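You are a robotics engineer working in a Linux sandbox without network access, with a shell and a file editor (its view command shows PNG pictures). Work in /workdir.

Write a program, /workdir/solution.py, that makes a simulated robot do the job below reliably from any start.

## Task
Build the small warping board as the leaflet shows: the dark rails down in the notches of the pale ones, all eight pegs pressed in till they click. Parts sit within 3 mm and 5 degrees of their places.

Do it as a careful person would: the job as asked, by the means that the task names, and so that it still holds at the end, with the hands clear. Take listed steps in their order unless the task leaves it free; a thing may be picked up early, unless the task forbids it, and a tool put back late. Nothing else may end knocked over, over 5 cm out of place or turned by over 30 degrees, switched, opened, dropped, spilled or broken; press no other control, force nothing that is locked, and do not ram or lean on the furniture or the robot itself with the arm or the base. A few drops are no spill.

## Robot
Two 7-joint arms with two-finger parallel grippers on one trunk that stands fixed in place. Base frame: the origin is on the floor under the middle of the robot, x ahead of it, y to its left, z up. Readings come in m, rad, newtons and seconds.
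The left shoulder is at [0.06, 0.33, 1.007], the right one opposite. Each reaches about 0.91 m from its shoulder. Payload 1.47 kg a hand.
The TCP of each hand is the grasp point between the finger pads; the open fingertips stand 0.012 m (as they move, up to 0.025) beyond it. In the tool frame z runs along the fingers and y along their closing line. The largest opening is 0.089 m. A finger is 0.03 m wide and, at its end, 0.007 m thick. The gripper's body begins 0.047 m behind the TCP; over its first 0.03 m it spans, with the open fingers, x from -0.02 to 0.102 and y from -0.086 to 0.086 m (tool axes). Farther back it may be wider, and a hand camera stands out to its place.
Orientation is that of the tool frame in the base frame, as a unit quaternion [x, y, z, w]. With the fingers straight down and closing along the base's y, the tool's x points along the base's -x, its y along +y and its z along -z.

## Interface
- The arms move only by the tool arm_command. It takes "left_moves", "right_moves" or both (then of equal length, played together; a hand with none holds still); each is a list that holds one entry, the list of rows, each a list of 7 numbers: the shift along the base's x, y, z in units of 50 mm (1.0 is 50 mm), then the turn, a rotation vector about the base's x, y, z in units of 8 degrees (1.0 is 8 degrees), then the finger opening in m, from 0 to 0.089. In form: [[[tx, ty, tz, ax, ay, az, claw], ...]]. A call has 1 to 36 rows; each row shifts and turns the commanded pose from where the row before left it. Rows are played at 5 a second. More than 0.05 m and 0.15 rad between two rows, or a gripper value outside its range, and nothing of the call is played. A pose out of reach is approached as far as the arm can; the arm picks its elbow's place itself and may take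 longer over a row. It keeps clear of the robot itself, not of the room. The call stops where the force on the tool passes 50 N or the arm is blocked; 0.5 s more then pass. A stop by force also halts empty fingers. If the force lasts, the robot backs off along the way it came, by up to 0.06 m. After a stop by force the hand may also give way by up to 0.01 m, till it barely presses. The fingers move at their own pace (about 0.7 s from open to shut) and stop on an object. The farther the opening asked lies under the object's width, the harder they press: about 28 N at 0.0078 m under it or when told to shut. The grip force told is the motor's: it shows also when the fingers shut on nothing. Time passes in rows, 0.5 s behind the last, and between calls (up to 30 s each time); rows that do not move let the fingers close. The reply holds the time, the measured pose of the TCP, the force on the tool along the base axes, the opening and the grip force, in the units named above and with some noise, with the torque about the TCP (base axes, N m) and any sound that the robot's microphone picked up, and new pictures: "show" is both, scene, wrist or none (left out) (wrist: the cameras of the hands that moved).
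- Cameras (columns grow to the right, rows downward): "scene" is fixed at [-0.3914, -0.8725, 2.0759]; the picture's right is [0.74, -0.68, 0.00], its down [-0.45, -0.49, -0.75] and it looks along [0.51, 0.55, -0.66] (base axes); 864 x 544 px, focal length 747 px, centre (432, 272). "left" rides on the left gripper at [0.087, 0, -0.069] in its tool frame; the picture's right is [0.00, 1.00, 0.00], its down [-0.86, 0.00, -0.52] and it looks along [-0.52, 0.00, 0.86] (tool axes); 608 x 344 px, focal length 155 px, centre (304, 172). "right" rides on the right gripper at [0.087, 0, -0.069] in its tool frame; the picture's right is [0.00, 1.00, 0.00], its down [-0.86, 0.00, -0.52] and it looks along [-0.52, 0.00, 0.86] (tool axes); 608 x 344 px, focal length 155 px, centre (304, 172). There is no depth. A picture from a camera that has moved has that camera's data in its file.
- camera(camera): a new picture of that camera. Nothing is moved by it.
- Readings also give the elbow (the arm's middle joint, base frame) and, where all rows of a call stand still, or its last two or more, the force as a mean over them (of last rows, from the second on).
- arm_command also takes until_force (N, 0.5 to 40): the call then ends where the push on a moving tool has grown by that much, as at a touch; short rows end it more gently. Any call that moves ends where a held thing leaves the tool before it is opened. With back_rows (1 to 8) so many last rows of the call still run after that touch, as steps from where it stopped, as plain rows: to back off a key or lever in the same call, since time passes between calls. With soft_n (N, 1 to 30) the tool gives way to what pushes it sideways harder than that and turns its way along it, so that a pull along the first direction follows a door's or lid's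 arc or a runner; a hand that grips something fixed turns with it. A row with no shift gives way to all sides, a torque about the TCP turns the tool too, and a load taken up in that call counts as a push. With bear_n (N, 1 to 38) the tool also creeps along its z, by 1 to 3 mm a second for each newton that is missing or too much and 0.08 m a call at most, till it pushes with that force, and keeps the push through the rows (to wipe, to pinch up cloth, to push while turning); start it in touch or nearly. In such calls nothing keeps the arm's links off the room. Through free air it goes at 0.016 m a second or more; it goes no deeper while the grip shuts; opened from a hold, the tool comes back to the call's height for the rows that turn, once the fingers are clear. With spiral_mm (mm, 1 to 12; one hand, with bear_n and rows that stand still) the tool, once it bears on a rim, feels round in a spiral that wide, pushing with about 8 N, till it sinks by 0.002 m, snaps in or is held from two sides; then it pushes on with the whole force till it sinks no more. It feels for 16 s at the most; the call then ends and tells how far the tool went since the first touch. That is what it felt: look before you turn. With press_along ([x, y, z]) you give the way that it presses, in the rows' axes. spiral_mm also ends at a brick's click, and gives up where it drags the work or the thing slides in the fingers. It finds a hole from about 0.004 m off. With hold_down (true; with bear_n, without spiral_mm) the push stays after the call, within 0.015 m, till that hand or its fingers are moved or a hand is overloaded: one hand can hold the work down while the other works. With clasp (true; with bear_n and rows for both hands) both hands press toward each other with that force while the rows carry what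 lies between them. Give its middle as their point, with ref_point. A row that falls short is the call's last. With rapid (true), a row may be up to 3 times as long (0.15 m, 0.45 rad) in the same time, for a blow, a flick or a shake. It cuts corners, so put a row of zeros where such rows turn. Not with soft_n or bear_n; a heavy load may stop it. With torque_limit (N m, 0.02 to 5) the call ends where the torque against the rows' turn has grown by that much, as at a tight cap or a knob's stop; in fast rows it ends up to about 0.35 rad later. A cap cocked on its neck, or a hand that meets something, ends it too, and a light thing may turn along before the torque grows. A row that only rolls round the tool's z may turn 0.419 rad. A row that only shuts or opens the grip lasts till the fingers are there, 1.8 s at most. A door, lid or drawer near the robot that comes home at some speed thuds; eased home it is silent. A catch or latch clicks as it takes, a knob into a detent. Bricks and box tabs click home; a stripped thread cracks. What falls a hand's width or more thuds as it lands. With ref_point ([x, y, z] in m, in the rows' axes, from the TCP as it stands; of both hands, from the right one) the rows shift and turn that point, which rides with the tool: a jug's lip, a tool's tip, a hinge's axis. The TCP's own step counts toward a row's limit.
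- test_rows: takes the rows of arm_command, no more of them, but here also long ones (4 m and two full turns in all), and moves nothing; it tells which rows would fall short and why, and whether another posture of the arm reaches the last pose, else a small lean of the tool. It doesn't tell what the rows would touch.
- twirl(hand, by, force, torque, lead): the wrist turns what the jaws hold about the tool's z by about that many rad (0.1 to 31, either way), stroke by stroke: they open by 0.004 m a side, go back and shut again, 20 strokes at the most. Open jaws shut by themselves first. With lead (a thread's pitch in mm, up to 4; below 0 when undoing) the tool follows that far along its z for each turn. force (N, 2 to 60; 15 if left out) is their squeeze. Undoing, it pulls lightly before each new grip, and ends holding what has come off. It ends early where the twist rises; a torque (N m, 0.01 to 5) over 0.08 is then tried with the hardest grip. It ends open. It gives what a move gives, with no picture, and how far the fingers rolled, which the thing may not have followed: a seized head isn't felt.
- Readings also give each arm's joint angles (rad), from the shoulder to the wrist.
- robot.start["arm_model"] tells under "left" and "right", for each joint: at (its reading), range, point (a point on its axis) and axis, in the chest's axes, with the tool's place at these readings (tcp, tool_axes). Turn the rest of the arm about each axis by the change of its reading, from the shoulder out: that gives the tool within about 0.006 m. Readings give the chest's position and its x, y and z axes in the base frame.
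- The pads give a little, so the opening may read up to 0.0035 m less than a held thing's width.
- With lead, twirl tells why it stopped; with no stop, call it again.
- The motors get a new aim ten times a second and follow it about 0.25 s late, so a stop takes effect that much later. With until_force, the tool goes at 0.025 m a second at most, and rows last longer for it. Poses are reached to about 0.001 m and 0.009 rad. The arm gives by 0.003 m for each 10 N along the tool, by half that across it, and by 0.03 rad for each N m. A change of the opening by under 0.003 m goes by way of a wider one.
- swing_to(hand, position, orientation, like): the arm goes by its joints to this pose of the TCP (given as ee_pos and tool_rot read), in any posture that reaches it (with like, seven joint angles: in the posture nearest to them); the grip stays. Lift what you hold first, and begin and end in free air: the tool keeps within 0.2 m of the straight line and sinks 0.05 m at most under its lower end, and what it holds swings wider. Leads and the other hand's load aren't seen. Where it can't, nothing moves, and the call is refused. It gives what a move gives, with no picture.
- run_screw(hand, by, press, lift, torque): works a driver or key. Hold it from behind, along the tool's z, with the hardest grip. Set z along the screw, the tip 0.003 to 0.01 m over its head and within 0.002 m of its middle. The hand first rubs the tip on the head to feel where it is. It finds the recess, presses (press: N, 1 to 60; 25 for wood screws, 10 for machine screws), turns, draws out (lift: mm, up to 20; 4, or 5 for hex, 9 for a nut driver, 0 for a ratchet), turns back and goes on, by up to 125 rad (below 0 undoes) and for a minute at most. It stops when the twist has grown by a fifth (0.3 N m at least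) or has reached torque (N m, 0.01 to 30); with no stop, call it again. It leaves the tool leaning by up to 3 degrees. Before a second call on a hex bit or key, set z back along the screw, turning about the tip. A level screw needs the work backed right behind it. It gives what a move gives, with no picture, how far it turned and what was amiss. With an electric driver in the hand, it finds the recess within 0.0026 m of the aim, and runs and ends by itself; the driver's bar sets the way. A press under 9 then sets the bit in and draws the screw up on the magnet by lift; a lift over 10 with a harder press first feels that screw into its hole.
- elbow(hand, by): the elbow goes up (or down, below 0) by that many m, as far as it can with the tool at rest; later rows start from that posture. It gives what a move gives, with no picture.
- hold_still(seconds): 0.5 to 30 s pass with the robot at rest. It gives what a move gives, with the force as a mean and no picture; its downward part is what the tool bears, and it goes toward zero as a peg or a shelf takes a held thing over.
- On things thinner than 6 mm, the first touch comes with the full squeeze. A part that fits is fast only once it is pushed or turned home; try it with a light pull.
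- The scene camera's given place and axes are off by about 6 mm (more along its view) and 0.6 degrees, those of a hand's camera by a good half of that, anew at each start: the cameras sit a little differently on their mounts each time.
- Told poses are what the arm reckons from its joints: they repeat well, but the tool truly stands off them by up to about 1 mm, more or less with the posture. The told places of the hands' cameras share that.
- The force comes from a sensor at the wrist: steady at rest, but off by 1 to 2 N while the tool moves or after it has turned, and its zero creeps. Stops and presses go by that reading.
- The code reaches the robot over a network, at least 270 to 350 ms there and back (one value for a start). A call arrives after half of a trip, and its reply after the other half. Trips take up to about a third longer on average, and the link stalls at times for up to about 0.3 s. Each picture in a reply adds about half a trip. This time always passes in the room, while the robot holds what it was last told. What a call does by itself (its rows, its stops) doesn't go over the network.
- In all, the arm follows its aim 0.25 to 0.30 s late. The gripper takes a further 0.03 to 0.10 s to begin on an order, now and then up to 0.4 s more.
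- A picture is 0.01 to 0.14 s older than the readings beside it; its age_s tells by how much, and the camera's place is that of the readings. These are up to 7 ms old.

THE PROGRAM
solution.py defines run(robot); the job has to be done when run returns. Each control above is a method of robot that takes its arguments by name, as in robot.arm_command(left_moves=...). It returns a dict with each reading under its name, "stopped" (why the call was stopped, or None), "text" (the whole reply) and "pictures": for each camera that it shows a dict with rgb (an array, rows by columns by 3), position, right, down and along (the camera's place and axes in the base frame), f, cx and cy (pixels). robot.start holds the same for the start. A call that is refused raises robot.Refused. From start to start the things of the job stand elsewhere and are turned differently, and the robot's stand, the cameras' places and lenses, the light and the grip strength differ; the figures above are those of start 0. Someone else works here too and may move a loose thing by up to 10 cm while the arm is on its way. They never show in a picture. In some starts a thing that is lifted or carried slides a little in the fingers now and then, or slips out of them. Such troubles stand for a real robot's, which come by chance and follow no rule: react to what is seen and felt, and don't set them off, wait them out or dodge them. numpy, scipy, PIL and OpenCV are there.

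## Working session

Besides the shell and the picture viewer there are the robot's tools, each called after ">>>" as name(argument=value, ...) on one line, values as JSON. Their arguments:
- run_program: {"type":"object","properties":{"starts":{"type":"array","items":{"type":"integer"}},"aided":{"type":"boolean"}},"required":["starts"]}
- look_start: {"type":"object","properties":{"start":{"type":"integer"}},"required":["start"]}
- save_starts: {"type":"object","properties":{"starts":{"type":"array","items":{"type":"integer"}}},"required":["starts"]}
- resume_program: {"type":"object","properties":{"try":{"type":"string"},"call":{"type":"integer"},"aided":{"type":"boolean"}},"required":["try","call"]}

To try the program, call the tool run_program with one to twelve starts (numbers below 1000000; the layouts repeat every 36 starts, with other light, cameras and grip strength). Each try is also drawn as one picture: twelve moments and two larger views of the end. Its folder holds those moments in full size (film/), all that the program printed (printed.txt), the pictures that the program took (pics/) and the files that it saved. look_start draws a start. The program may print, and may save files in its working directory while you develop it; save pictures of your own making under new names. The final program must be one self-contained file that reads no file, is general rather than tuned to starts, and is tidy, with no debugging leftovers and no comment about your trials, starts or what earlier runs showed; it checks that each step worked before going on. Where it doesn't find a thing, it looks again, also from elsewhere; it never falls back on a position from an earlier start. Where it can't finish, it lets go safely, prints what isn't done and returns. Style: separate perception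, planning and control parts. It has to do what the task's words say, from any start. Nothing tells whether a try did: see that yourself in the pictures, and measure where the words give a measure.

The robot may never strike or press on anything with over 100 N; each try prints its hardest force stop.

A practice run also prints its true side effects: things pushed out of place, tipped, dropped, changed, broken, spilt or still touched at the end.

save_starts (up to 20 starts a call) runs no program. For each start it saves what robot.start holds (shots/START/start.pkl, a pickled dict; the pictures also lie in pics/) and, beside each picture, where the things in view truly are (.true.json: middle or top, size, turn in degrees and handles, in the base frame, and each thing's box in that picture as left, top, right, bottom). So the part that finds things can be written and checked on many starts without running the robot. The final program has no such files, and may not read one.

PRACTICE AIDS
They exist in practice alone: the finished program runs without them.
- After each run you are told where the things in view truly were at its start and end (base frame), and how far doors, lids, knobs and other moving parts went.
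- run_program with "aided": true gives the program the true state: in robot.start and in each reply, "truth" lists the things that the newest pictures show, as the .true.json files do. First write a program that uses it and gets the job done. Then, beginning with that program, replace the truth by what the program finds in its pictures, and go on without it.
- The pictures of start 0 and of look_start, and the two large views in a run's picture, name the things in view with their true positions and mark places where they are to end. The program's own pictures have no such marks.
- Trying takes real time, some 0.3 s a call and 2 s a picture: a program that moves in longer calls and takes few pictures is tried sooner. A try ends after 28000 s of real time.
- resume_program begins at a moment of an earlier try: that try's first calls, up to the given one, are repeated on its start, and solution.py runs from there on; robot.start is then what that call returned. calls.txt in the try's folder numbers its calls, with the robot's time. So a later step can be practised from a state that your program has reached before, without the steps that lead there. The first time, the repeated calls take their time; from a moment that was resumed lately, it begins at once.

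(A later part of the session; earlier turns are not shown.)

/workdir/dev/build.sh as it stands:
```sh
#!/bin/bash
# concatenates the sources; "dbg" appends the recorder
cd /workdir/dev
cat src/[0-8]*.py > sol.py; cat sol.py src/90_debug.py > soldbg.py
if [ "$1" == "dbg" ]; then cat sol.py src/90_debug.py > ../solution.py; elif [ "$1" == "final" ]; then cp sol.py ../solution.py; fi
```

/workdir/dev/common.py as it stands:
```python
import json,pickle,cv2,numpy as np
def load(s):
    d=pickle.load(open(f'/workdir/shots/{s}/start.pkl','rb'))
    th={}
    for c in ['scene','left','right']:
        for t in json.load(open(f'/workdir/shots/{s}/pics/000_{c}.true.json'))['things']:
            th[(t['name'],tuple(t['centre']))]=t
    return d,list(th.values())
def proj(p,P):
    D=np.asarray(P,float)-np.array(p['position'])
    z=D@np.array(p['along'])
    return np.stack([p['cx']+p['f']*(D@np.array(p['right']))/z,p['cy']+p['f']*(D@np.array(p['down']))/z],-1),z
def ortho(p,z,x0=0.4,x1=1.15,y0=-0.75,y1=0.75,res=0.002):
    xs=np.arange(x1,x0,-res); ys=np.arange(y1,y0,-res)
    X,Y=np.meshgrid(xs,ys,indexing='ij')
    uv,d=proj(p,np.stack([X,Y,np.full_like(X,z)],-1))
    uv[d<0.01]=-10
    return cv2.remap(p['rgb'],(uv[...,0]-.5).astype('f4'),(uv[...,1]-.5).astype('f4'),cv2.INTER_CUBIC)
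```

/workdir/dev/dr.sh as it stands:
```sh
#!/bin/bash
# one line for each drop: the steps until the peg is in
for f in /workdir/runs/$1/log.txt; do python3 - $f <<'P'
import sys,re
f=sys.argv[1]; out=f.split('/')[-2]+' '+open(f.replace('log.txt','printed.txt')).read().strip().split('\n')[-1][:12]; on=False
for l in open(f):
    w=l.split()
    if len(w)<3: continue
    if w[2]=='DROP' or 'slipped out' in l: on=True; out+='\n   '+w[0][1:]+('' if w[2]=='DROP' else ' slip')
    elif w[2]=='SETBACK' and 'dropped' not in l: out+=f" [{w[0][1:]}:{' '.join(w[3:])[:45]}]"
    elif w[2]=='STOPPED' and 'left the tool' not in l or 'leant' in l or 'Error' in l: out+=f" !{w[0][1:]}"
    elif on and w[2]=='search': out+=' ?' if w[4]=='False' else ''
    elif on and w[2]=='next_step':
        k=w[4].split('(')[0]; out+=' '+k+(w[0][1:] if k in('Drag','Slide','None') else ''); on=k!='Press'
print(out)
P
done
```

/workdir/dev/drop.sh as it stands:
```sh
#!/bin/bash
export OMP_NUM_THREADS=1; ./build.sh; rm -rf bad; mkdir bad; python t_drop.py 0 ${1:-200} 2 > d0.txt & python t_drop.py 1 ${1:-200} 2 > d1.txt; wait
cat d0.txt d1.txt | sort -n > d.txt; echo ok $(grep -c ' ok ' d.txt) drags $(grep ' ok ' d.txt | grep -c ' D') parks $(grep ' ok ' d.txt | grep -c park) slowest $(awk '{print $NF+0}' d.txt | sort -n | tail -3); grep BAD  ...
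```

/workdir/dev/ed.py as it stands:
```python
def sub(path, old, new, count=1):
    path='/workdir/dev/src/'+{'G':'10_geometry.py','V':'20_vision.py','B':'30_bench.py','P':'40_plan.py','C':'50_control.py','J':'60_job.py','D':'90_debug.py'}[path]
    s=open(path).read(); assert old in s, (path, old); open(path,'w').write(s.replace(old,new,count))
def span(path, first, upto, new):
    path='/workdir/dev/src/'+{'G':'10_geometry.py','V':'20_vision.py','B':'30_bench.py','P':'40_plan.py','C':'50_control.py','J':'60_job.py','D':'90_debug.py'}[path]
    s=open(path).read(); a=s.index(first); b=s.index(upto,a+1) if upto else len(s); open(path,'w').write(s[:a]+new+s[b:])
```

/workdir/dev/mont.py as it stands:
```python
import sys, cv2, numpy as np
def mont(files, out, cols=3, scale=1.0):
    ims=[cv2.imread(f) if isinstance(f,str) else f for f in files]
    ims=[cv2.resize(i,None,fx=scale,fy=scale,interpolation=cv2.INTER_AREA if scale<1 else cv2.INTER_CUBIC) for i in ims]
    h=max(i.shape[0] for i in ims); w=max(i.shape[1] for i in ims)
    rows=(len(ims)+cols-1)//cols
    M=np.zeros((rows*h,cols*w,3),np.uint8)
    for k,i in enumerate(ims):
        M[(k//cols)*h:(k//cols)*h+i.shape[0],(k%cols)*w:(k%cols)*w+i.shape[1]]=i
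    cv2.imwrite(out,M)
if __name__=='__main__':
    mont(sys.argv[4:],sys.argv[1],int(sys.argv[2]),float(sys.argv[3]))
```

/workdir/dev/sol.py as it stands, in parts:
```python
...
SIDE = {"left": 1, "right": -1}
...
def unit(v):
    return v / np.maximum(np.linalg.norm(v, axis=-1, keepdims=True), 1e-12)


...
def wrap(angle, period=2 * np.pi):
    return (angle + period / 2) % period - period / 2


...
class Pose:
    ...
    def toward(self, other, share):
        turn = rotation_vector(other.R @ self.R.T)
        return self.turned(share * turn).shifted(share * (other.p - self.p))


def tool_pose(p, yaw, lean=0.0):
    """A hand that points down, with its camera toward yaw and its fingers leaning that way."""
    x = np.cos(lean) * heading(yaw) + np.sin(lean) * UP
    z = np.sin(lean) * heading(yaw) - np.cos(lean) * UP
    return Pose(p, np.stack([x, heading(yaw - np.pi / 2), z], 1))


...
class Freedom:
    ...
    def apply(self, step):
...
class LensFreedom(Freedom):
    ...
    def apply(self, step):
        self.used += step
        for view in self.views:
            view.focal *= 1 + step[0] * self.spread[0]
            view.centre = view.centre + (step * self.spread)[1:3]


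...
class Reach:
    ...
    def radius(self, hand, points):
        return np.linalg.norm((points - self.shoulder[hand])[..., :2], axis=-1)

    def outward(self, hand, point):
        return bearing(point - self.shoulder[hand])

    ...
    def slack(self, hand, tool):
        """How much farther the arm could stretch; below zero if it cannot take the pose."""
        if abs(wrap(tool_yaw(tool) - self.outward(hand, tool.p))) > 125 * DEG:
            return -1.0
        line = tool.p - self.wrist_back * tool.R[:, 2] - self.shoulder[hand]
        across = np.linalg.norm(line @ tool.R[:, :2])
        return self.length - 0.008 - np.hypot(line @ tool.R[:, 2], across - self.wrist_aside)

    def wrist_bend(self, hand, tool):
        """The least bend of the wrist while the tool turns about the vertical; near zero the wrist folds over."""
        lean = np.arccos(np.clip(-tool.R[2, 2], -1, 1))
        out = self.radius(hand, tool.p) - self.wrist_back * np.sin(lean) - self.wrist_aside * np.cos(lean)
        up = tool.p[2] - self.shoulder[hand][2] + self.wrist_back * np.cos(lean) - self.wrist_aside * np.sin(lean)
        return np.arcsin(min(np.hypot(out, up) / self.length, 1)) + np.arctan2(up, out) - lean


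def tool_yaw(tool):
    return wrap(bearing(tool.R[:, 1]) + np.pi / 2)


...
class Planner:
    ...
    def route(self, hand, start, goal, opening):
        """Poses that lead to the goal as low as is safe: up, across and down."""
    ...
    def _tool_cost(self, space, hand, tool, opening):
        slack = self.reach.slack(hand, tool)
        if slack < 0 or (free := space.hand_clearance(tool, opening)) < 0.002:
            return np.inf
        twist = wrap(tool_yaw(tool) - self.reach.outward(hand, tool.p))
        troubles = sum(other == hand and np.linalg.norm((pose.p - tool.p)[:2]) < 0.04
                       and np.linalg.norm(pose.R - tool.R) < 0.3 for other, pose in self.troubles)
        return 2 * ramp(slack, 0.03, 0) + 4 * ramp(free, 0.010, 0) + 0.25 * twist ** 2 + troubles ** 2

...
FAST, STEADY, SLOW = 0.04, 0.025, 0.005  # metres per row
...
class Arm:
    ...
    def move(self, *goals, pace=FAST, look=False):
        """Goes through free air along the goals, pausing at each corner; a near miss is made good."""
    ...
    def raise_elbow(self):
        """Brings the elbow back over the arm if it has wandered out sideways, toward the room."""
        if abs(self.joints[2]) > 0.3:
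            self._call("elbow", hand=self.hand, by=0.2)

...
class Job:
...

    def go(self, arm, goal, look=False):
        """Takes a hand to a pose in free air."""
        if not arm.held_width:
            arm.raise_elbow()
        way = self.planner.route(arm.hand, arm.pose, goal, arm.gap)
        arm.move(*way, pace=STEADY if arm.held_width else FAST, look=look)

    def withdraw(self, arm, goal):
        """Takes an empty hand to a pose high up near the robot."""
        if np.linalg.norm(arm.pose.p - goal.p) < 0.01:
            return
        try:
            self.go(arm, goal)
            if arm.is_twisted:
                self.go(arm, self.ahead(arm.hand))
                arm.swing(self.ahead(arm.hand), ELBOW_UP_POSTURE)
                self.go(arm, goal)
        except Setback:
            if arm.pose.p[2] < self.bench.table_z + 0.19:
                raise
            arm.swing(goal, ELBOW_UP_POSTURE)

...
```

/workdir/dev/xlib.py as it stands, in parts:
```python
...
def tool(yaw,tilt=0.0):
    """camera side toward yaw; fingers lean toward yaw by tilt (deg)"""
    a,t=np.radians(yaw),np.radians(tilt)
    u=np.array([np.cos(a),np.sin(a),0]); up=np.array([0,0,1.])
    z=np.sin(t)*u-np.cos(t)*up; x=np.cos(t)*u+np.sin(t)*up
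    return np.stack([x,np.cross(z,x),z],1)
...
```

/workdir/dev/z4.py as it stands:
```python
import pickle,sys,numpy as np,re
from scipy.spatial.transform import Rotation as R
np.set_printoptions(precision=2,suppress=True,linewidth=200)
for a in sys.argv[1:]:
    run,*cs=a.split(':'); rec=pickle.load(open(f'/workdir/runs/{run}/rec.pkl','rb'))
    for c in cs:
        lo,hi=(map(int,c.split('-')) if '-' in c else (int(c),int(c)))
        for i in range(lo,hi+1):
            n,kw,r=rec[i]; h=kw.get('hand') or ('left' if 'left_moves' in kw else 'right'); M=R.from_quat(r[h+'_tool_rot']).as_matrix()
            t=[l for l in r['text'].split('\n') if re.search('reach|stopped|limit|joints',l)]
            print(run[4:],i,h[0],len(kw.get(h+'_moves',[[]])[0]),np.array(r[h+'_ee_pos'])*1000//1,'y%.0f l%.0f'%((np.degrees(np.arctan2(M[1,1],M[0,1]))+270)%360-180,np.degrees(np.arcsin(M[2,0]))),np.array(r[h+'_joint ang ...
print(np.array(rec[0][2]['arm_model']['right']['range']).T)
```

>>> run_program(starts=[1,3,4,6,7,9,10,11,12,14], aided=true)

```text
start 1: the program ran to its end; ended at 824 s after 333 calls; force stops 0; side effects: none; picture: runs/025_start1/film.png
truly, at the start (base frame, m): long pale rail middle [0.585, -0.136, 0.75], turned 104.0 degrees; long pale rail middle [0.734, -0.068, 0.75], turned -85.0 degrees; short dark rail middle [0.694, -0.374, 0.75], turned 15.0 degrees; short dark rail middle [0.721, -0.461, 0.75], turned 177.0 degrees; board peg middle [0.584, 0.273, 0.793], turned -161.0 degrees; board peg middle [0.6, 0.226, 0.793], turned -161.0 degrees; board peg middle [0.617, 0.179, 0.793], turned -161.0 degrees; board peg middle [0.633, 0.132, 0.793], turned -161.0 degrees; board peg middle [0.64, 0.293, 0.793], turned -161.0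 degrees; board peg middle [0.657, 0.246, 0.793], turned -161.0 degrees; board peg middle [0.673, 0.199, 0.793], turned -161.0 degrees; board peg middle [0.69, 0.152, 0.793], turned -161.0 degrees; door lever middle [0.339, 0.622, 1.021], turned to -0.0 degrees (shut 0.0, open 40.0); door middle [0.05, 0.622, 0.999], turned to 0.0 degrees (shut 0.0, open 100.0)
truly, at the end (base frame, m): long pale rail middle [0.59, -0.08, 0.75], turned 94.0 degrees; long pale rail middle [0.733, -0.07, 0.75], turned -86.0 degrees; short dark rail middle [0.669, -0.189, 0.75], turned 4.0 degrees; short dark rail middle [0.654, 0.039, 0.75], turned -176.0 degrees; board peg middle [0.731, -0.032, 0.788], turned 165.0 degrees; board peg middle [0.736, -0.108, 0.788], turned 132.0 degrees; board peg middle [0.582, 0.034, 0.789], turned -142.0 degrees; board peg middle [0.742, -0.183, 0.79], turned 148.0 degrees; board peg middle [0.587, -0.043, 0.789], turned 168.0 degrees; board peg middle [0.592, -0.118, 0.789], turned -144.0 degrees; board peg middle [0.726, 0.045, 0.789], turned 69.0 degrees; board peg middle [0.598, -0.194, 0.789], turned 147.0 degrees; peg stand middle [0.636, 0.213, 0.752], turned -71.0 degrees; door lever middle [0.339, 0.621, 1.021], turned to -0.0 degrees (shut 0.0, open 40.0)
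truly, parts that move: door lever turns from 0 (shut) to 40 (open) degrees: -0 at the start, -0 to -0 on the way, -0 at the end; door turns from 0 (shut) to 100 (open) degrees: 0 at the start, 0 to 0 on the way, 0 at the end
Taking stock: dropped.
Taking stock: dropped.
Taking stock: dropped.
Taking stock: the left arm was stopped in row 23 (left hand): the arm was blocked (forearm on something outside); the commanded pose is now the measured one.
Done: the rails are joined, and all eight pegs have clicked.

start 3: the program ran to its end; ended at 886 s after 360 calls; force stops 0; side effects: none; picture: runs/025_start3/film.png
truly, at the start (base frame, m): long pale rail middle [0.619, -0.002, 0.75], turned 89.0 degrees; long pale rail middle [0.749, -0.027, 0.75], turned -75.0 degrees; short dark rail middle [0.556, -0.239, 0.75], turned -91.0 degrees; short dark rail middle [0.79, -0.31, 0.75], turned 82.0 degrees; board peg middle [0.653, 0.357, 0.793], turned 159.0 degrees; board peg middle [0.636, 0.31, 0.793], turned 159.0 degrees; board peg middle [0.618, 0.263, 0.793], turned 159.0 degrees; board peg middle [0.601, 0.216, 0.793], turned 159.0 degrees; board peg middle [0.709, 0.336, 0.793], turned 159.0 degrees; board peg middle [0.692, 0.289, 0.793], turned 159.0 degrees; board peg middle [0.674, 0.242, 0.793], turned 159.0 degrees; board peg middle [0.657, 0.195, 0.793], turned 159.0 degrees; peg stand middle [0.655, 0.276, 0.752], turned -111.0 degrees; leaflet middle [0.936, 0.187, 0.873], turned -90.0 degrees
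truly, at the end (base frame, m): long pale rail middle [0.576, -0.062, 0.75], turned 90.0 degrees; long pale rail middle [0.72, -0.061, 0.75], turned -90.0 degrees; short dark rail middle [0.649, -0.175, 0.75], turned -180.0 degrees; short dark rail middle [0.648, 0.053, 0.75], turned 0.0 degrees; board peg middle [0.719, -0.023, 0.789], turned -172.0 degrees; board peg middle [0.721, -0.099, 0.789], turned 116.0 degrees; board peg middle [0.72, 0.053, 0.789], turned 121.0 degrees; board peg middle [0.721, -0.175, 0.788], turned 128.0 degrees; board peg middle [0.577, -0.024, 0.789], turned 125.0 degrees; board peg middle [0.577, -0.1, 0.789], turned 100.0 degrees; board peg middle [0.576, 0.052, 0.788], turned 67.0 degrees; board peg middle [0.577, -0.176, 0.789], turned -9.0 degrees; peg stand middle [0.655, 0.276, 0.752], turned -111.0 degrees; door lever middle [0.339, 0.722, 1.021], turned to -0.0 degrees (shut 0.0, open 40.0)
truly, parts that move: door lever turns from 0 (shut) to 40 (open) degrees: -0 at the start, -0 to -0 on the way, -0 at the end
Taking stock: dropped.
Taking stock: dropped.
Taking stock: dropped.
Done: the rails are joined, and all eight pegs have clicked.

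start 4: the program ran to its end; ended at 841 s after 348 calls; force stops 0; side effects: none; picture: runs/025_start4/film.png
truly, at the start (base frame, m): long pale rail middle [0.59, -0.056, 0.75], turned -87.0 degrees; long pale rail middle [0.78, -0.061, 0.75], turned 85.0 degrees; short dark rail middle [0.654, -0.229, 0.75], turned -89.0 degrees; short dark rail middle [0.921, -0.296, 0.75], turned 61.0 degrees; board peg middle [0.603, 0.332, 0.793], turned 177.0 degrees; board peg middle [0.6, 0.282, 0.793], turned 177.0 degrees; board peg middle [0.598, 0.232, 0.793], turned 177.0 degrees; board peg middle [0.595, 0.182, 0.793], turned 177.0 degrees; board peg middle [0.663, 0.329, 0.793], turned 177.0 degrees; board peg middle [0.66, 0.279, 0.793], turned 177.0 degrees; board peg middle [0.658, 0.229, 0.793], turned 177.0 degrees; board peg middle [0.655, 0.179, 0.793], turned 177.0 degrees; door lever middle [0.389, 0.672, 1.021], turned to -0.0 degrees (shut 0.0, open 40.0); door middle [0.1, 0.672, 0.999], turned to 0.0 degrees (shut 0.0, open 100.0)
truly, at the end (base frame, m): long pale rail middle [0.602, -0.12, 0.75], turned -90.0 degrees; long pale rail middle [0.746, -0.12, 0.75], turned 90.0 degrees; short dark rail middle [0.673, -0.234, 0.75], turned -180.0 degrees; short dark rail middle [0.674, -0.006, 0.75], turned 0.0 degrees; board peg middle [0.602, -0.083, 0.789], turned -101.0 degrees; board peg middle [0.602, -0.006, 0.789], turned 144.0 degrees; board peg middle [0.746, -0.157, 0.789], turned 144.0 degrees; board peg middle [0.745, -0.233, 0.789], turned 140.0 degrees; board peg middle [0.746, -0.082, 0.79], turned 121.0 degrees; board peg middle [0.601, -0.158, 0.788], turned 92.0 degrees; board peg middle [0.746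, -0.006, 0.788], turned -128.0 degrees; board peg middle [0.601, -0.234, 0.788], turned 27.0 degrees; peg stand middle [0.629, 0.256, 0.752], turned -93.0 degrees
truly, parts that move: door lever turns from 0 (shut) to 40 (open) degrees: -0 at the start, -0 to -0 on the way, -0 at the end; door turns from 0 (shut) to 100 (open) degrees: 0 at the start, 0 to 0 on the way, 0 at the end
Taking stock: dropped.
Taking stock: dropped.
Taking stock: dropped.
Done: the rails are joined, and all eight pegs have clicked.

start 6: the program ran to its end; ended at 877 s after 362 calls; force stops 0; side effects: none; picture: runs/025_start6/film.png
truly, at the start (base frame, m): long pale rail middle [0.625, -0.082, 0.75], turned 74.0 degrees; long pale rail middle [0.752, -0.136, 0.75], turned 97.0 degrees; short dark rail middle [0.679, -0.355, 0.75], turned -12.0 degrees; short dark rail middle [0.674, -0.477, 0.75], turned -7.0 degrees; board peg middle [0.632, 0.246, 0.793], turned -146.0 degrees; board peg middle [0.66, 0.205, 0.793], turned -146.0 degrees; board peg middle [0.688, 0.163, 0.793], turned -146.0 degrees; board peg middle [0.717, 0.122, 0.793], turned -146.0 degrees; board peg middle [0.682, 0.28, 0.793], turned -146.0 degrees; board peg middle [0.71, 0.238, 0.793], turned -146.0 degrees; board peg middle [0.738, 0.197, 0.793], turned -146.0 degrees; board peg middle [0.766, 0.156, 0.793], turned -146.0 degrees; peg stand middle [0.699, 0.201, 0.752], turned -56.0 degrees
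truly, at the end (base frame, m): long pale rail middle [0.584, -0.116, 0.75], turned 91.0 degrees; long pale rail middle [0.728, -0.113, 0.75], turned 91.0 degrees; short dark rail middle [0.659, -0.229, 0.75], turned 1.0 degrees; short dark rail middle [0.653, -0.001, 0.75], turned 1.0 degrees; board peg middle [0.729, -0.151, 0.789], turned -129.0 degrees; board peg middle [0.731, -0.227, 0.789], turned 170.0 degrees; board peg middle [0.581, -0.002, 0.789], turned -18.0 degrees; board peg middle [0.587, -0.23, 0.789], turned 80.0 degrees; board peg middle [0.727, -0.075, 0.789], turned 176.0 degrees; board peg middle [0.583, -0.078, 0.788], turned -166.0 degrees; board peg middle [0.585, -0.154, 0.788], turned -165.0 degrees; board peg middle [0.726, 0.001, 0.789], turned -147.0 degrees; door lever middle [0.339, 0.622, 1.021], turned to -0.0 degrees (shut 0.0, open 40.0); peg stand middle [0.699, 0.201, 0.752], turned -56.0 degrees
truly, parts that move: door lever turns from 0 (shut) to 40 (open) degrees: -0 at the start, -0 to -0 on the way, -0 at the end; door turns from 0 (shut) to 100 (open) degrees: 0 at the start, 0 to 0 on the way, 0 at the end
Taking stock: dropped.
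Taking stock: dropped.
Taking stock: dropped.
Done: the rails are joined, and all eight pegs have clicked.

start 7: the program ran to its end; ended at 751 s after 321 calls; force stops 0; side effects: none; picture: runs/025_start7/film.png
truly, at the start (base frame, m): long pale rail middle [0.591, 0.103, 0.75], turned 68.0 degrees; long pale rail middle [0.766, 0.231, 0.75], turned 96.0 degrees; short dark rail middle [0.646, -0.124, 0.75], turned 9.0 degrees; short dark rail middle [0.726, -0.279, 0.75], turned 4.0 degrees; board peg middle [0.637, 0.481, 0.793], turned 146.0 degrees; board peg middle [0.61, 0.44, 0.793], turned 146.0 degrees; board peg middle [0.582, 0.398, 0.793], turned 146.0 degrees; board peg middle [0.555, 0.356, 0.793], turned 146.0 degrees; board peg middle [0.687, 0.448, 0.793], turned 146.0 degrees; board peg middle [0.66, 0.406, 0.793], turned 146.0 degrees; board peg middle [0.632, 0.365, 0.793], turned 146.0 degrees; board peg middle [0.605, 0.323, 0.793], turned 146.0 degrees; peg stand middle [0.621, 0.402, 0.752], turned -124.0 degrees
truly, at the end (base frame, m): long pale rail middle [0.586, 0.096, 0.75], turned 91.0 degrees; long pale rail middle [0.729, 0.098, 0.75], turned 91.0 degrees; short dark rail middle [0.659, -0.017, 0.75], turned 0.0 degrees; short dark rail middle [0.657, 0.211, 0.75], turned 0.0 degrees; board peg middle [0.586, 0.134, 0.789], turned 111.0 degrees; board peg middle [0.73, 0.06, 0.789], turned 113.0 degrees; board peg middle [0.728, 0.211, 0.789], turned 149.0 degrees; board peg middle [0.587, -0.018, 0.788], turned 111.0 degrees; board peg middle [0.729, 0.135, 0.788], turned 119.0 degrees; board peg middle [0.586, 0.059, 0.789], turned 165.0 degrees; board peg middle [0.585, 0.21, 0.788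], turned 153.0 degrees; board peg middle [0.731, -0.017, 0.789], turned 108.0 degrees; peg stand middle [0.621, 0.402, 0.752], turned -124.0 degrees
Taking stock: dropped.
Taking stock: dropped.
Taking stock: dropped.
Done: the rails are joined, and all eight pegs have clicked.

start 9: the program ran to its end; ended at 1083 s after 445 calls; force stops 0; side effects: none; picture: runs/025_start9/film.png
truly, at the start (base frame, m): long pale rail middle [0.599, -0.055, 0.75], turned -83.0 degrees; long pale rail middle [0.722, 0.002, 0.75], turned 96.0 degrees; short dark rail middle [0.652, -0.276, 0.75], turned -15.0 degrees; short dark rail middle [0.7, -0.371, 0.75], turned -176.0 degrees; board peg middle [0.59, 0.401, 0.793], turned -171.0 degrees; board peg middle [0.598, 0.352, 0.793], turned -171.0 degrees; board peg middle [0.606, 0.303, 0.793], turned -171.0 degrees; board peg middle [0.614, 0.253, 0.793], turned -171.0 degrees; board peg middle [0.649, 0.411, 0.793], turned -171.0 degrees; board peg middle [0.658, 0.362, 0.793], turned -171.0 degrees; board peg middle [0.666, 0.312, 0.793], turned -171.0 degrees; board peg middle [0.674, 0.263, 0.793], turned -171.0 degrees; door lever middle [0.339, 0.722, 1.021], turned to -0.0 degrees (shut 0.0, open 40.0); door middle [0.05, 0.722, 0.999], turned to 0.0 degrees (shut 0.0, open 100.0)
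truly, at the end (base frame, m): long pale rail middle [0.579, 0.019, 0.75], turned -89.0 degrees; long pale rail middle [0.723, 0.023, 0.75], turned 91.0 degrees; short dark rail middle [0.653, -0.093, 0.75], turned 1.0 degrees; short dark rail middle [0.65, 0.135, 0.75], turned -179.0 degrees; board peg middle [0.578, 0.056, 0.789], turned 89.0 degrees; board peg middle [0.724, -0.015, 0.789], turned -148.0 degrees; board peg middle [0.578, 0.133, 0.788], turned -103.0 degrees; board peg middle [0.725, -0.091, 0.789], turned 118.0 degrees; board peg middle [0.723, 0.06, 0.789], turned 163.0 degrees; board peg middle [0.58, -0.018, 0.789], turned 127.0 degrees; board peg middle [0.722, 0.137, 0.789], turned -133.0 degrees; board peg middle [0.581, -0.095, 0.789], turned -154.0 degrees; peg stand middle [0.637, 0.333, 0.752], turned -78.0 degrees
truly, parts that move: door lever turns from 0 (shut) to 40 (open) degrees: -0 at the start, -0 to -0 on the way, -0 at the end; door turns from 0 (shut) to 100 (open) degrees: 0 at the start, 0 to 0 on the way, 0 at the end
Taking stock: dropped.
Taking stock: dropped.
Taking stock: dropped.
Done: the rails are joined, and all eight pegs have clicked.

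start 10: the program ran to its end; ended at 1013 s after 432 calls; force stops 0; side effects: none; picture: runs/025_start10/film.png
truly, at the start (base frame, m): long pale rail middle [0.6, 0.048, 0.75], turned -94.0 degrees; long pale rail middle [0.526, 0.076, 0.75], turned -93.0 degrees; short dark rail middle [0.794, -0.057, 0.75], turned 116.0 degrees; short dark rail middle [0.74, -0.279, 0.75], turned -17.0 degrees; board peg middle [0.702, 0.378, 0.793], turned 175.0 degrees; board peg middle [0.698, 0.328, 0.793], turned 175.0 degrees; board peg middle [0.694, 0.278, 0.793], turned 175.0 degrees; board peg middle [0.689, 0.228, 0.793], turned 175.0 degrees; board peg middle [0.762, 0.372, 0.793], turned 175.0 degrees; board peg middle [0.758, 0.323, 0.793], turned 175.0 degrees; board peg middle [0.753, 0.273, 0.793], turned 175.0 degrees; board peg middle [0.749, 0.223, 0.793], turned 175.0 degrees; door lever middle [0.339, 0.772, 1.021], turned to -0.0 degrees (shut 0.0, open 40.0); door middle [0.05, 0.772, 0.999], turned to 0.0 degrees (shut 0.0, open 100.0)
truly, at the end (base frame, m): long pale rail middle [0.682, -0.009, 0.75], turned -92.0 degrees; long pale rail middle [0.538, -0.004, 0.75], turned -92.0 degrees; short dark rail middle [0.613, 0.107, 0.75], turned 178.0 degrees; short dark rail middle [0.607, -0.12, 0.75], turned -2.0 degrees; board peg middle [0.54, 0.034, 0.789], turned 139.0 degrees; board peg middle [0.538, -0.042, 0.789], turned 135.0 degrees; board peg middle [0.542, 0.109, 0.789], turned -132.0 degrees; board peg middle [0.535, -0.118, 0.788], turned 133.0 degrees; board peg middle [0.684, 0.029, 0.789], turned 146.0 degrees; board peg middle [0.681, -0.047, 0.789], turned 116.0 degrees; board peg middle [0.686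, 0.105, 0.789], turned 124.0 degrees; board peg middle [0.679, -0.123, 0.789], turned 100.0 degrees; peg stand middle [0.726, 0.299, 0.752], turned -95.0 degrees
truly, parts that move: door lever turns from 0 (shut) to 40 (open) degrees: -0 at the start, -0 to -0 on the way, -0 at the end; door turns from 0 (shut) to 100 (open) degrees: 0 at the start, 0 to 0 on the way, 0 at the end
Taking stock: a part slipped out of the right hand.
Taking stock: a part slipped out of the left hand.
Taking stock: dropped.
Taking stock: dropped.
Taking stock: dropped.
Done: the rails are joined, and all eight pegs have clicked.

start 11: the program ran to its end; ended at 966 s after 399 calls; force stops 0; side effects: none; picture: runs/025_start11/film.png
truly, at the start (base frame, m): long pale rail middle [0.656, -0.046, 0.75], turned 163.0 degrees; long pale rail middle [0.693, 0.271, 0.75], turned 84.0 degrees; short dark rail middle [0.666, -0.162, 0.75], turned 3.0 degrees; short dark rail middle [0.819, -0.276, 0.75], turned 164.0 degrees; board peg middle [0.538, 0.322, 0.793], turned -172.0 degrees; board peg middle [0.545, 0.273, 0.793], turned -172.0 degrees; board peg middle [0.552, 0.223, 0.793], turned -172.0 degrees; board peg middle [0.559, 0.174, 0.793], turned -172.0 degrees; board peg middle [0.597, 0.331, 0.793], turned -172.0 degrees; board peg middle [0.604, 0.281, 0.793], turned -172.0 degrees; board peg middle [0.611, 0.232, 0.793], turned -172.0 degrees; board peg middle [0.618, 0.182, 0.793], turned -172.0 degrees; peg stand middle [0.578, 0.252, 0.752], turned -82.0 degrees
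truly, at the end (base frame, m): long pale rail middle [0.58, -0.06, 0.75], turned 90.0 degrees; long pale rail middle [0.723, -0.059, 0.75], turned 90.0 degrees; short dark rail middle [0.652, -0.173, 0.75], turned 0.0 degrees; short dark rail middle [0.651, 0.054, 0.75], turned -180.0 degrees; board peg middle [0.723, -0.021, 0.789], turned 162.0 degrees; board peg middle [0.724, -0.097, 0.789], turned -50.0 degrees; board peg middle [0.722, 0.055, 0.788], turned -146.0 degrees; board peg middle [0.724, -0.173, 0.788], turned 156.0 degrees; board peg middle [0.58, -0.022, 0.789], turned 156.0 degrees; board peg middle [0.58, -0.098, 0.789], turned -143.0 degrees; board peg middle [0.579, 0.054, 0.788], turned 167.0 degrees; board peg middle [0.58, -0.174, 0.788], turned -122.0 degrees; peg stand middle [0.575, 0.246, 0.752], turned -82.0 degrees
truly, parts that move: door lever turns from 0 (shut) to 40 (open) degrees: -0 at the start, -0 to -0 on the way, -0 at the end
Taking stock: dropped.
Taking stock: dropped.
Taking stock: dropped.
Done: the rails are joined, and all eight pegs have clicked.

start 12: the program ran to its end; ended at 912 s after 388 calls; force stops 0; side effects: none; picture: runs/025_start12/film.png
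truly, at the start (base frame, m): long pale rail middle [0.683, -0.003, 0.75], turned -84.0 degrees; long pale rail middle [0.834, 0.036, 0.75], turned -89.0 degrees; short dark rail middle [0.727, -0.214, 0.75], turned -7.0 degrees; short dark rail middle [0.802, -0.319, 0.75], turned -10.0 degrees; board peg middle [0.599, 0.362, 0.793], turned -148.0 degrees; board peg middle [0.625, 0.32, 0.793], turned -148.0 degrees; board peg middle [0.651, 0.277, 0.793], turned -148.0 degrees; board peg middle [0.678, 0.234, 0.793], turned -148.0 degrees; board peg middle [0.65, 0.394, 0.793], turned -148.0 degrees; board peg middle [0.676, 0.351, 0.793], turned -148.0 degrees; board peg middle [0.703, 0.308, 0.793], turned -148.0 degrees; board peg middle [0.729, 0.266, 0.793], turned -148.0 degrees; door lever middle [0.389, 0.772, 1.021], turned to -0.0 degrees (shut 0.0, open 40.0); door middle [0.1, 0.772, 0.999], turned to 0.0 degrees (shut 0.0, open 100.0)
truly, at the end (base frame, m): long pale rail middle [0.591, 0.038, 0.75], turned -89.0 degrees; long pale rail middle [0.735, 0.038, 0.75], turned -90.0 degrees; short dark rail middle [0.664, -0.076, 0.75], turned 0.0 degrees; short dark rail middle [0.662, 0.152, 0.75], turned 0.0 degrees; board peg middle [0.591, 0.0, 0.789], turned 162.0 degrees; board peg middle [0.734, 0.151, 0.789], turned -60.0 degrees; board peg middle [0.736, -0.076, 0.788], turned -114.0 degrees; board peg middle [0.592, -0.076, 0.788], turned 100.0 degrees; board peg middle [0.591, 0.076, 0.789], turned 168.0 degrees; board peg middle [0.735, 0.075, 0.789], turned -135.0 degrees; board peg middle [0.735, 0.0, 0.789], turned -149.0 degrees; board peg middle [0.59, 0.152, 0.789], turned -138.0 degrees; peg stand middle [0.663, 0.314, 0.752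], turned -59.0 degrees
truly, parts that move: door lever turns from 0 (shut) to 40 (open) degrees: -0 at the start, -0 to -0 on the way, -0 at the end; door turns from 0 (shut) to 100 (open) degrees: 0 at the start, 0 to 0 on the way, 0 at the end
Taking stock: dropped.
Taking stock: dropped.
Taking stock: dropped.
Done: the rails are joined, and all eight pegs have clicked.

start 14: the program ran to its end; ended at 950 s after 413 calls; force stops 0; side effects: none; picture: runs/025_start14/film.png
truly, at the start (base frame, m): long pale rail middle [0.628, -0.091, 0.75], turned 74.0 degrees; long pale rail middle [0.769, -0.043, 0.75], turned -79.0 degrees; short dark rail middle [0.652, -0.273, 0.75], turned 0.0 degrees; short dark rail middle [0.648, -0.357, 0.75], turned 16.0 degrees; board peg middle [0.67, 0.386, 0.793], turned 179.0 degrees; board peg middle [0.668, 0.336, 0.793], turned 179.0 degrees; board peg middle [0.667, 0.286, 0.793], turned 179.0 degrees; board peg middle [0.666, 0.236, 0.793], turned 179.0 degrees; board peg middle [0.73, 0.385, 0.793], turned 179.0 degrees; board peg middle [0.728, 0.335, 0.793], turned 179.0 degrees; board peg middle [0.727, 0.285, 0.793], turned 179.0 degrees; board peg middle [0.726, 0.235, 0.793], turned 179.0 degrees; door lever middle [0.339, 0.722, 1.021], turned to -0.0 degrees (shut 0.0, open 40.0); door middle [0.05, 0.722, 0.999], turned to 0.0 degrees (shut 0.0, open 100.0)
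truly, at the end (base frame, m): long pale rail middle [0.582, 0.022, 0.75], turned 89.0 degrees; long pale rail middle [0.726, 0.018, 0.75], turned -91.0 degrees; short dark rail middle [0.651, -0.094, 0.75], turned -1.0 degrees; short dark rail middle [0.657, 0.134, 0.75], turned -1.0 degrees; board peg middle [0.583, 0.06, 0.789], turned 145.0 degrees; board peg middle [0.581, -0.017, 0.788], turned 109.0 degrees; board peg middle [0.723, -0.096, 0.789], turned 59.0 degrees; board peg middle [0.58, -0.093, 0.789], turned -124.0 degrees; board peg middle [0.727, 0.056, 0.789], turned 151.0 degrees; board peg middle [0.725, -0.02, 0.788], turned 103.0 degrees; board peg middle [0.729, 0.132, 0.789], turned 118.0 degrees; board peg middle [0.585, 0.136, 0.789], turned 136.0 degrees; peg stand middle [0.697, 0.31, 0.752], turned -92.0 degrees
truly, parts that move: door lever turns from 0 (shut) to 40 (open) degrees: -0 at the start, -0 to -0 on the way, -0 at the end; door turns from 0 (shut) to 100 (open) degrees: 0 at the start, 0 to 0 on the way, 0 at the end
Taking stock: dropped.
Taking stock: dropped.
Taking stock: dropped.
Done: the rails are joined, and all eight pegs have clicked.
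```

```bash
cd /workdir/dev; export OMP_NUM_THREADS=1; ./dr.sh '025*' | tr '\n' ';' | sed 's/; 0/\n0/g; s/;025/\n025/g; s/Insert/I/g; s/Press/P/g; s/Carry/C/g; s/  */ /g'; echo; n=$(grep -m1 "blocked" ../runs/025_start1/log.txt | sed 's/\[\([0-9]*\).*/\1/'); python z4.py 025_start1:$((n-6))-$((n+3)) | sed 's/[a-z]* joints allow a turn about the tool.s z of: \[[^]]*\]//' | cut -c1-170
cat > z10.py <<'E'
# greatest y of the left elbow / wrist, for each run
import pickle,sys,glob,numpy as np
from scipy.spatial.transform import Rotation as R
for f in sorted(glob.glob(f'/workdir/runs/{sys.argv[1]}/rec.pkl')):
    rec=pickle.load(open(f,'rb'))
    E=np.array([r['left_elbow'][1] for _,_,r in rec]); W=np.array([(np.array(r['left_ee_pos'])+R.from_quat(r['left_tool_rot']).apply([-.076,0,-.247]))[1] for _,_,r in rec]); W[:3]=0
    print(f.split('/')[-2],'elbow',E.max(),E.argmax(),'wrist %.3f'%W.max(),W.argmax())
E
python z10.py '025*'; python z10.py '024*'
```

```text
025_start1 Done: the ra; 126 I I P; 180 C I I; 227 C I !251 !251 [251:the left arm was stopped in row 23 (left hand] I I I I I None329 None333
025_start10 Done: the ra; 34 slip C C C C; 124 slip C I; 208 I P; 275 C I I I; 333 C I I I I None421 None432
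025_start11 Done: the ra; 146 Drag159 I P; 227 C I P; 308 C I I I I None395 None399
025_start12 Done: the ra; 166 I P; 248 C I I P; 315 C I I I None383 None388
025_start14 Done: the ra; 171 I P; 213 I I; 246 Drag259 Drag275 C I P
025_start3 Done: the ra; 152 I P; 210 C I P; 312 C I P
025_start4 Done: the ra; 152 I P; 231 I I I P; 299 I I None344 None348
025_start6 Done: the ra; 132 I P; 182 Slide194 C I P; 291 C I I I None358 None362
025_start7 Done: the ra; 166 I P; 204 I I; 234 I I I P
025_start9 Done: the ra; 180 Drag192 Drag206 Drag223 Drag237 C I P; 317 C I P; 376 Slide389 C I I None441 None445;
start1 245 l 2 [744. 232. 798.] y90 l27 [ 0.56  1.3  -0.81  0.7   0.32  1.39  1.73] 0.0168 
start1 246 l 7 [744. 232. 769.] y90 l27 [ 0.56  1.35 -0.8   0.71  0.32  1.35  1.75] 0.0168 
start1 247 l 1 [744. 232. 768.] y90 l27 [ 0.56  1.35 -0.8   0.71  0.32  1.35  1.75] 0.0275 
start1 248 l 5 [745. 232. 824.] y90 l27 [ 0.55  1.27 -0.81  0.68  0.3   1.44  1.72] 0.0275 
start1 249 l 2 [745. 232. 823.] y90 l27 [ 0.55  1.27 -0.81  0.68  0.3   1.44  1.72] 0.0275 
start1 250 l 0 [744. 232. 823.] y90 l27 [ 0.4   1.18 -0.29  0.69 -0.19  1.42  1.88] 0.0275 left hand out of reach, approached as far as the arm can: row 1
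start1 251 l 28 [747. 262. 824.] y-63 l38 [-0.68  1.03  0.89  1.48 -0.15  0.68 -1.15] 0.0275  stopped in row 23 (left hand): the arm was blocked (forearm on som
start1 252 l 0 [747. 263. 824.] y-63 l38 [-0.2   0.8   0.2   1.44  0.69  0.8  -1.61] 0.0275 left hand out of reach, approached as far as the arm can: row 1
start1 253 l 10 [ 490.  300. 1046.] y-0 l31 [-0.27 -0.57  0.32  2.52  0.24  0.64 -0.1 ] 0.0275 
start1 254 r 0 [ 340. -361. 1007.] y-0 l0 [ 0.14 -0.7  -0.19  2.52 -0.13  1.32  0.03] 0.0275 right hand out of reach, approached as far as the arm can: row 1
[[-3.05 -2.02 -3.05 -0.05 -3.05 -1.66 -3.05]
 [ 3.05  2.06  3.05  3.16  3.05  3.11  3.05]]
025_start1 elbow 0.467 251 wrist 0.497 260
025_start10 elbow 0.439 423 wrist 0.368 397
025_start11 elbow 0.4231 54 wrist 0.463 52
025_start12 elbow 0.52 275 wrist 0.550 275
025_start14 elbow 0.452 283 wrist 0.375 380
025_start3 elbow 0.4359 0 wrist 0.361 17
025_start4 elbow 0.4062 304 wrist 0.409 231
025_start6 elbow 0.412 196 wrist 0.361 303
025_start7 elbow 0.419 249 wrist 0.448 307
025_start9 elbow 0.4599 213 wrist 0.550 264
024_start0 elbow 0.411 298 wrist 0.453 190
024_start13 elbow 0.4122 183 wrist 0.375 307
024_start17 elbow 0.4781 207 wrist 0.361 300
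024_start2 elbow 0.515 351 wrist 0.491 369
024_start21 elbow 0.4919 0 wrist 0.452 284
024_start25 elbow 0.512 0 wrist 0.452 484
024_start28 elbow 0.5591 432 wrist 0.522 440
024_start33 elbow 0.466 438 wrist 0.582 440
024_start5 elbow 0.5319 358 wrist 0.444 376
024_start8 elbow 0.4531 505 wrist 0.362 460
```

```bash
cd /workdir/dev; export OMP_NUM_THREADS=1; python - <<'E'
import json,glob,pickle,numpy as np
out=[]
for s in range(36):
    T=[]
    for f in glob.glob(f'/workdir/shots/{s}/pics/*.true.json'):
        t=json.load(open(f)); T+=t.get('things',t) if isinstance(t,dict) else t
    d=[t['centre'][1] for t in T if 'door' in t['name']]; p=max(t['centre'][1] for t in T if 'peg' in t['name'] or 'rail' in t['name'])
    st=pickle.load(open(f'/workdir/shots/{s}/start.pkl','rb'))
    out.append(f"{s}:{d and round(d[0],2)}/{p:.2f}/{st['left_ee_pos'][1]:.2f}")
print(' '.join(out))
for run,c in (('025_start1',251),('025_start1',260),('024_start28',432)):
    r=pickle.load(open(f'/workdir/runs/{run}/rec.pkl','rb'))[c][2]; print(r['left_elbow'],r['left_joint angles'],r['left_ee_pos'],r['left_force'])
E
ls ../runs/025_start1/film | head -20; python mont.py a.png 1 1 $(ls ../runs/025_start1/film/*.png | sed -n 9p)
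```

```text
0:0.77/0.47/0.57 1:0.62/0.29/0.51 2:0.77/0.45/0.64 3:[]/0.36/0.22 4:0.67/0.33/0.54 5:0.72/0.35/0.54 6:[]/0.28/0.14 7:[]/0.48/0.40 8:0.62/0.30/0.20 9:0.72/0.41/0.54 10:0.77/0.38/0.56 11:[]/0.33/0.22 12:0.77/0.39/0.63 13:0.77/0.39/0.61 14:0.72/0.39/0.61 15:0.72/0.41/0.55 16:0.77/0.44/0.56 17:0.62/0.26/0.50 18:[]/0.41/0.19 19:0.77/0.44/0.64 20:0.82/0.45/0.65 21:[]/0.48/0.34 22:0.77/0.40/0.55 23:[]/0.25/0.19 24:0.72/0.36/0.54 25:[]/0.47/0.34 26:0.77/0.39/0.56 27:[]/0.36/0.20 28:0.72/0.38/0.55 29:[]/0.35/0.21 30:0.72/0.38/0.55 31:0.72/0.41/0.54 32:0.67/0.32/0.53 33:0.82/0.49/0.66 34:0.67/0.35/0.52 35:[]/0.28/0.17
[0.2952, 0.467, 1.1279] [-0.679, 1.035, 0.89, 1.475, -0.147, 0.682, -1.147] [0.7477, 0.2628, 0.824] [0.4, 0.5, -0.8]
[0.337, 0.399, 1.0901] [-0.302, 1.121, 0.33, 0.946, 0.497, 1.271, -1.906] [0.7467, 0.2693, 0.8134] [0.4, 0.9, -0.3]
[0.243, 0.5591, 1.059] [-1.066, 1.333, 1.239, 1.866, -0.96, 0.429, -0.548] [0.6921, 0.2383, 0.8187] [0.5, 1.7, -0.1]
00_0s.png
01_42s.png
02_70s.png
03_108s.png
04_158s.png
05_197s.png
06_278s.png
07_344s.png
08_478s.png
09_658s.png
10_730s.png
11_824s.png
```

View /workdir/dev/a.png

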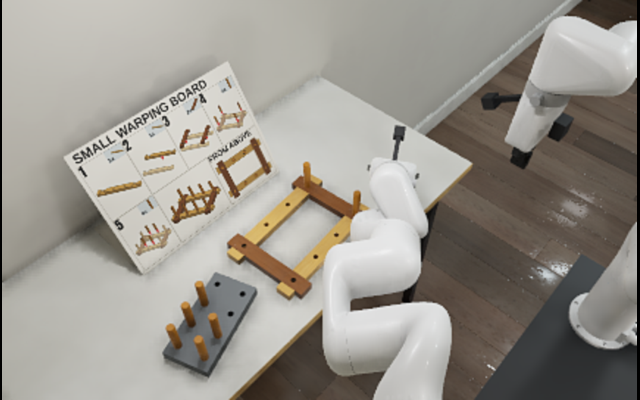

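```bash
cd /workdir/dev; export OMP_NUM_THREADS=1; cat > z10.py <<'E'
# greatest y of the left elbow / wrist against the leftmost peg, for each run
import pickle,sys,glob,json,numpy as np
from scipy.spatial.transform import Rotation as R
out=[]
for f in sorted(sum((glob.glob(f'/workdir/runs/{a}/rec.pkl') for a in sys.argv[1:]),[])):
    s=int(f.split('start')[1].split('/')[0].split('_')[0])%36; T=[]
    for g in glob.glob(f'/workdir/shots/{s}/pics/*.true.json'):
        t=json.load(open(g)); T+=t.get('things',t) if isinstance(t,dict) else t
    p=max(t['centre'][1] for t in T if 'peg' in t['name']); d=([t['centre'][1] for t in T if 'door' in t['name']]+[max(p+.3,.62)])[0]
    rec=pickle.load(open(f,'rb'))
    E=np.array([r['left_elbow'][1] for _,_,r in rec]); W=np.array([(np.array(r['left_ee_pos'])+R.from_quat(r['left_tool_rot']).apply([-.076,0,-.247]))[1] for _,_,r in rec]); W[:3]=0; E[:3]=0
    out.append(f"{f.split('/')[-2].replace('start','')} m{(d-.155-E.max())*1000:.0f}@{E.argmax()} w{(W.max()-max(.43,p+.11))*1000:.0f}")
print('; '.join(out))
E
ls ../runs | cut -c1-3 | uniq -c | tr '\n' ' '; python z10.py '02[0-5]*'
```

```text
      1 003       1 004       3 005       1 006       1 007       1 008       3 009       8 010       4 011       8 012       6 013       8 014       3 015       4 016       4 017       6 018      12 019       8 020       8 021      12 022       3 023      10 024      10 025 020_12 m127@54 w-68; 020_13 m167@140 w-101; 020_22 m247@82 w-125; 020_26 m246@226 w-122; 020_28 m216@118 w-60; 020_29 m102@9 w-98; 020_30 m197@19 w-122; 020_31 m212@283 w-126; 021_32 m162@190 w-70; 021_33 m288@232 w-145; 021_34 m97@165 w-45; 021_35 m42@143 w-67; 021_39 m109@42 w-106; 021_40 m47@189 w-39; 021_47 m80@55 w24; 021_57 m233@216 w-142; 023_11 m-29@49 w269; 023_13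 m188@49 w-40; 023_19 m-3@345 w142; 024_0 m206@298 w-126; 024_13 m205@183 w-127; 024_17 m-11@207 w-69; 024_2 m102@351 w-70; 024_21 m248@306 w-141; 024_25 m210@299 w-129; 024_28 m8@432 w28; 024_33 m201@438 w-22; 024_5 m35@358 w-21; 024_8 m14@505 w-68; 025_1 m-0@251 w67; 025_10 m178@423 w-120; 025_11 m53@54 w22; 025_12 m97@275 w46; 025_14 m115@283 w-121; 025_3 m120@335 w-106; 025_4 m111@304 w-33; 025_6 m53@196 w-69; 025_7 m207@249 w-143; 025_9 m107@213 w29
```

```bash
cd /workdir/dev; export OMP_NUM_THREADS=1; cat > e1.py <<'E'
from ed import *
span('J','    def go(self, arm, goal, look=False):','    def withdraw(self, arm, goal):','''    def go(self, arm, goal, look=False):
        """Takes a hand to a pose in free air; a turn that swings the elbow outward is made in two halves."""
        if not arm.held_width:
            arm.raise_elbow()
        pace, passed = STEADY if arm.held_width else FAST, 0
        way = self.planner.route(arm.hand, arm.pose, goal, arm.gap)
        for index, (start, end) in enumerate(zip([arm.pose] + way, way)):
            if SIDE[arm.hand] * wrap(tool_yaw(start) - tool_yaw(end)) > 1.3:
                arm.move(*way[passed:index], start.toward(end, 0.55), pace=pace)
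                arm.raise_elbow()
                passed = index
        arm.move(*way[passed:], pace=pace, look=look)

''')
sub('P','''        slack = self.reach.slack(hand, tool)
        if slack < 0 or (free''','''        slack = self.reach.slack(hand, tool)
        known_room = max(self.reach.shoulder["left"][1] + 0.11, self.bench.table_limits[1, 1] + 0.05)
        if slack < 0 or self.reach.wrist(tool)[1] > known_room:
            return np.inf
        if (free''')
sub('P','''    def wrist_bend(self, hand, tool):''','''    def wrist(self, tool):
        return tool((-self.wrist_aside, 0, -self.wrist_back))

    def wrist_bend(self, hand, tool):''')
sub('P','''        out = self.radius(hand, tool.p) - self.wrist_back * np.sin(lean) - self.wrist_aside * np.cos(lean)
        up = tool.p[2] - self.shoulder[hand][2] + self.wrist_back * np.cos(lean) - self.wrist_aside * np.sin(lean)
        return np.arcsin(min(np.hypot(out, up) / self.length, 1)) + np.arctan2(up, out) - lean
''','''        line = self.wrist(tool_pose(tool.p, self.outward(hand, tool.p), lean)) - self.shoulder[hand]
        return np.arcsin(min(np.linalg.norm(line) / self.length, 1)) + np.arcsin(unit(line)[2]) - lean
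''')
E
python e1.py; ./build.sh; sed -n 1,60p t_plan.py | tail -32; tail -8 t_fuzz.py
```

```text
    right=ys[np.argmax(lay[(xs>near+.005)&(xs<near+.03)].mean(0)>.5)]
    co=np.vstack([x.corners() for x in b.bodies]).max(0)
    b.table_limits=np.array([(near,right),(max(co[0],near+.35),co[1]+.02)])
    b.leaflet=Area(Pose((near+.44,right+.63,.74)),np.array([.1,.23]))
    import pickle; L=pickle.load(open('/workdir/dev/leaf.pkl','rb'))
    if s in L and L[s][2][1]>.2: b.leaflet=Area(Pose((*L[s][1],.74)),np.array(L[s][2]))
    else: b.leaflet=Area(Pose((near+.41,right+.63,.74)),np.array([.1,.248]))
    return d,b
def play(b,P,verbose=False,until=None):
    out=[]
    for k in range(25):
        j=P.joined_rails(); b.frame=b.of_kind('pale')+j if j else []
        if not P.open_holes() or (until and until()): break
        st=P.next_step()
        if verbose: print(S._fmt(st))
        if st is None: out.append('NONE'); break
        x=st.body
        if isinstance(st,Drag): x.pose=x.pose.shifted(st.shift); out.append(f'DRAG{x.kind[:2]}{st.hand[0]}')
        elif isinstance(st,Carry):
            g=BAR[x.kind].inverse()@st.grip
            x.pose=st.target; out.append(f"{x.kind[:2]}{'J' if st.joins else '-'}{st.hand[0]}{np.arcsin(g.R[2,0])/DEG:.0f}/{abs(g.p[0])*1000:.0f}")
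        else:
            x.pose,x.holder=Pose(st.hole.seat),st.hole.holder; out.append(f'{st.hand[0]}{np.arcsin(st.grip.R[2,0])/DEG:.0f}'+'s'*(x.holder is b.stand))
            if x.holder is not b.stand:
                pr=P.next_step(); out[-1]+=f'({pr.hand[0]*(pr.hand!=st.hand)}{abs(np.arcsin(pr.touch.R[2,0])/DEG):.0f})' if isinstance(pr,Press) else '(NOPRESS)'
                b.fastened.append(x)
    return out
def dry(s,verbose=False):
    d,b=bench_of(s); P=Planner(b,Reach(d)); t0=time.time(); out=play(b,P,verbose); c=P.board()
    print(s,' '.join(out),f'| {c.p[0]:.3f} {c.p[1]:.2f} {wrap(c.yaw-np.pi/2,np.pi)/DEG:.0f} edge {b.table_limits[0,0]:.3f} {time.time()-t0:.0f}s',flush=True)
if __name__=='__main__':
    for s in (map(int,sys.argv[1:]) if len(sys.argv)>1 else range(36)): dry(s,len(sys.argv)>1)
            u=g.uniform(); p=lying_pose('peg',u*r.pose.p+(1-u)*st.hole.seat+g.normal(0,.05,3),g.uniform(0,7),.74)
            if P.margin_on_table(footprint('peg',p))>0 and sp.body_clearance('peg',p)>0.0002: r.pose=p; r.holder=None; out.append('[drop]'); break
        out+=play(b,P,verbose)
    print(seed,'BAD' if P.open_holes() else 'ok',' '.join(out),f'{time.time()-t0:.0f}s',flush=True)
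if __name__=='__main__':
    if len(sys.argv)==2: fuzz(int(sys.argv[1]),True)
    else:
        for s in range(int(sys.argv[1]),int(sys.argv[2])): fuzz(s)
```

```bash
cd /workdir/dev; export OMP_NUM_THREADS=1; (python t_plan.py > p0.txt & python t_fuzz.py 0 40 > f0.txt; wait); grep -c . p0.txt; grep "NONE\|NOPRESS" p0.txt; grep -c " ok " f0.txt; grep BAD f0.txt | cut -c1-200
```

```text
36
13Traceback (most recent call last):
  File "/workdir/dev/t_fuzz.py", line 24, in <module>
    for s in range(int(sys.argv[1]),int(sys.argv[2])): fuzz(s)
                                                       ~~~~^^^
  File "/workdir/dev/t_fuzz.py", line 19, in fuzz
    out+=play(b,P,verbose)
         ~~~~^^^^^^^^^^^^^
  File "/workdir/dev/t_plan.py", line 39, in play
    x.pose,x.holder=Pose(st.hole.seat),st.hole.holder; out.append(f'{st.hand[0]}{np.arcsin(st.grip.R[2,0])/DEG:.0f}'+'s'*(x.holder is b.stand))
                         ^^^^^^^
AttributeError: 'Slide' object has no attribute 'hole'
```

```bash
cd /workdir/dev; ./drop.sh 300 | cut -c1-100
```

```text
ok 285 drags 103 parks 209 slowest 15 16 25
26 BAD NONE 5s
92 BAD NONE 2s
93 BAD NONE 25s
130 BAD Dr NONE 8s
139 BAD NONE 10s
149 BAD NONE 10s
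161 BAD NONE 7s
166 BAD NONE 5s
197 BAD Dr NONE 4s
221 BAD NONE 14s
238 BAD NONE 15s
245 BAD NONE 3s
252 BAD NONE 2s
262 BAD NONE 1s
298 BAD NONE 3s
```

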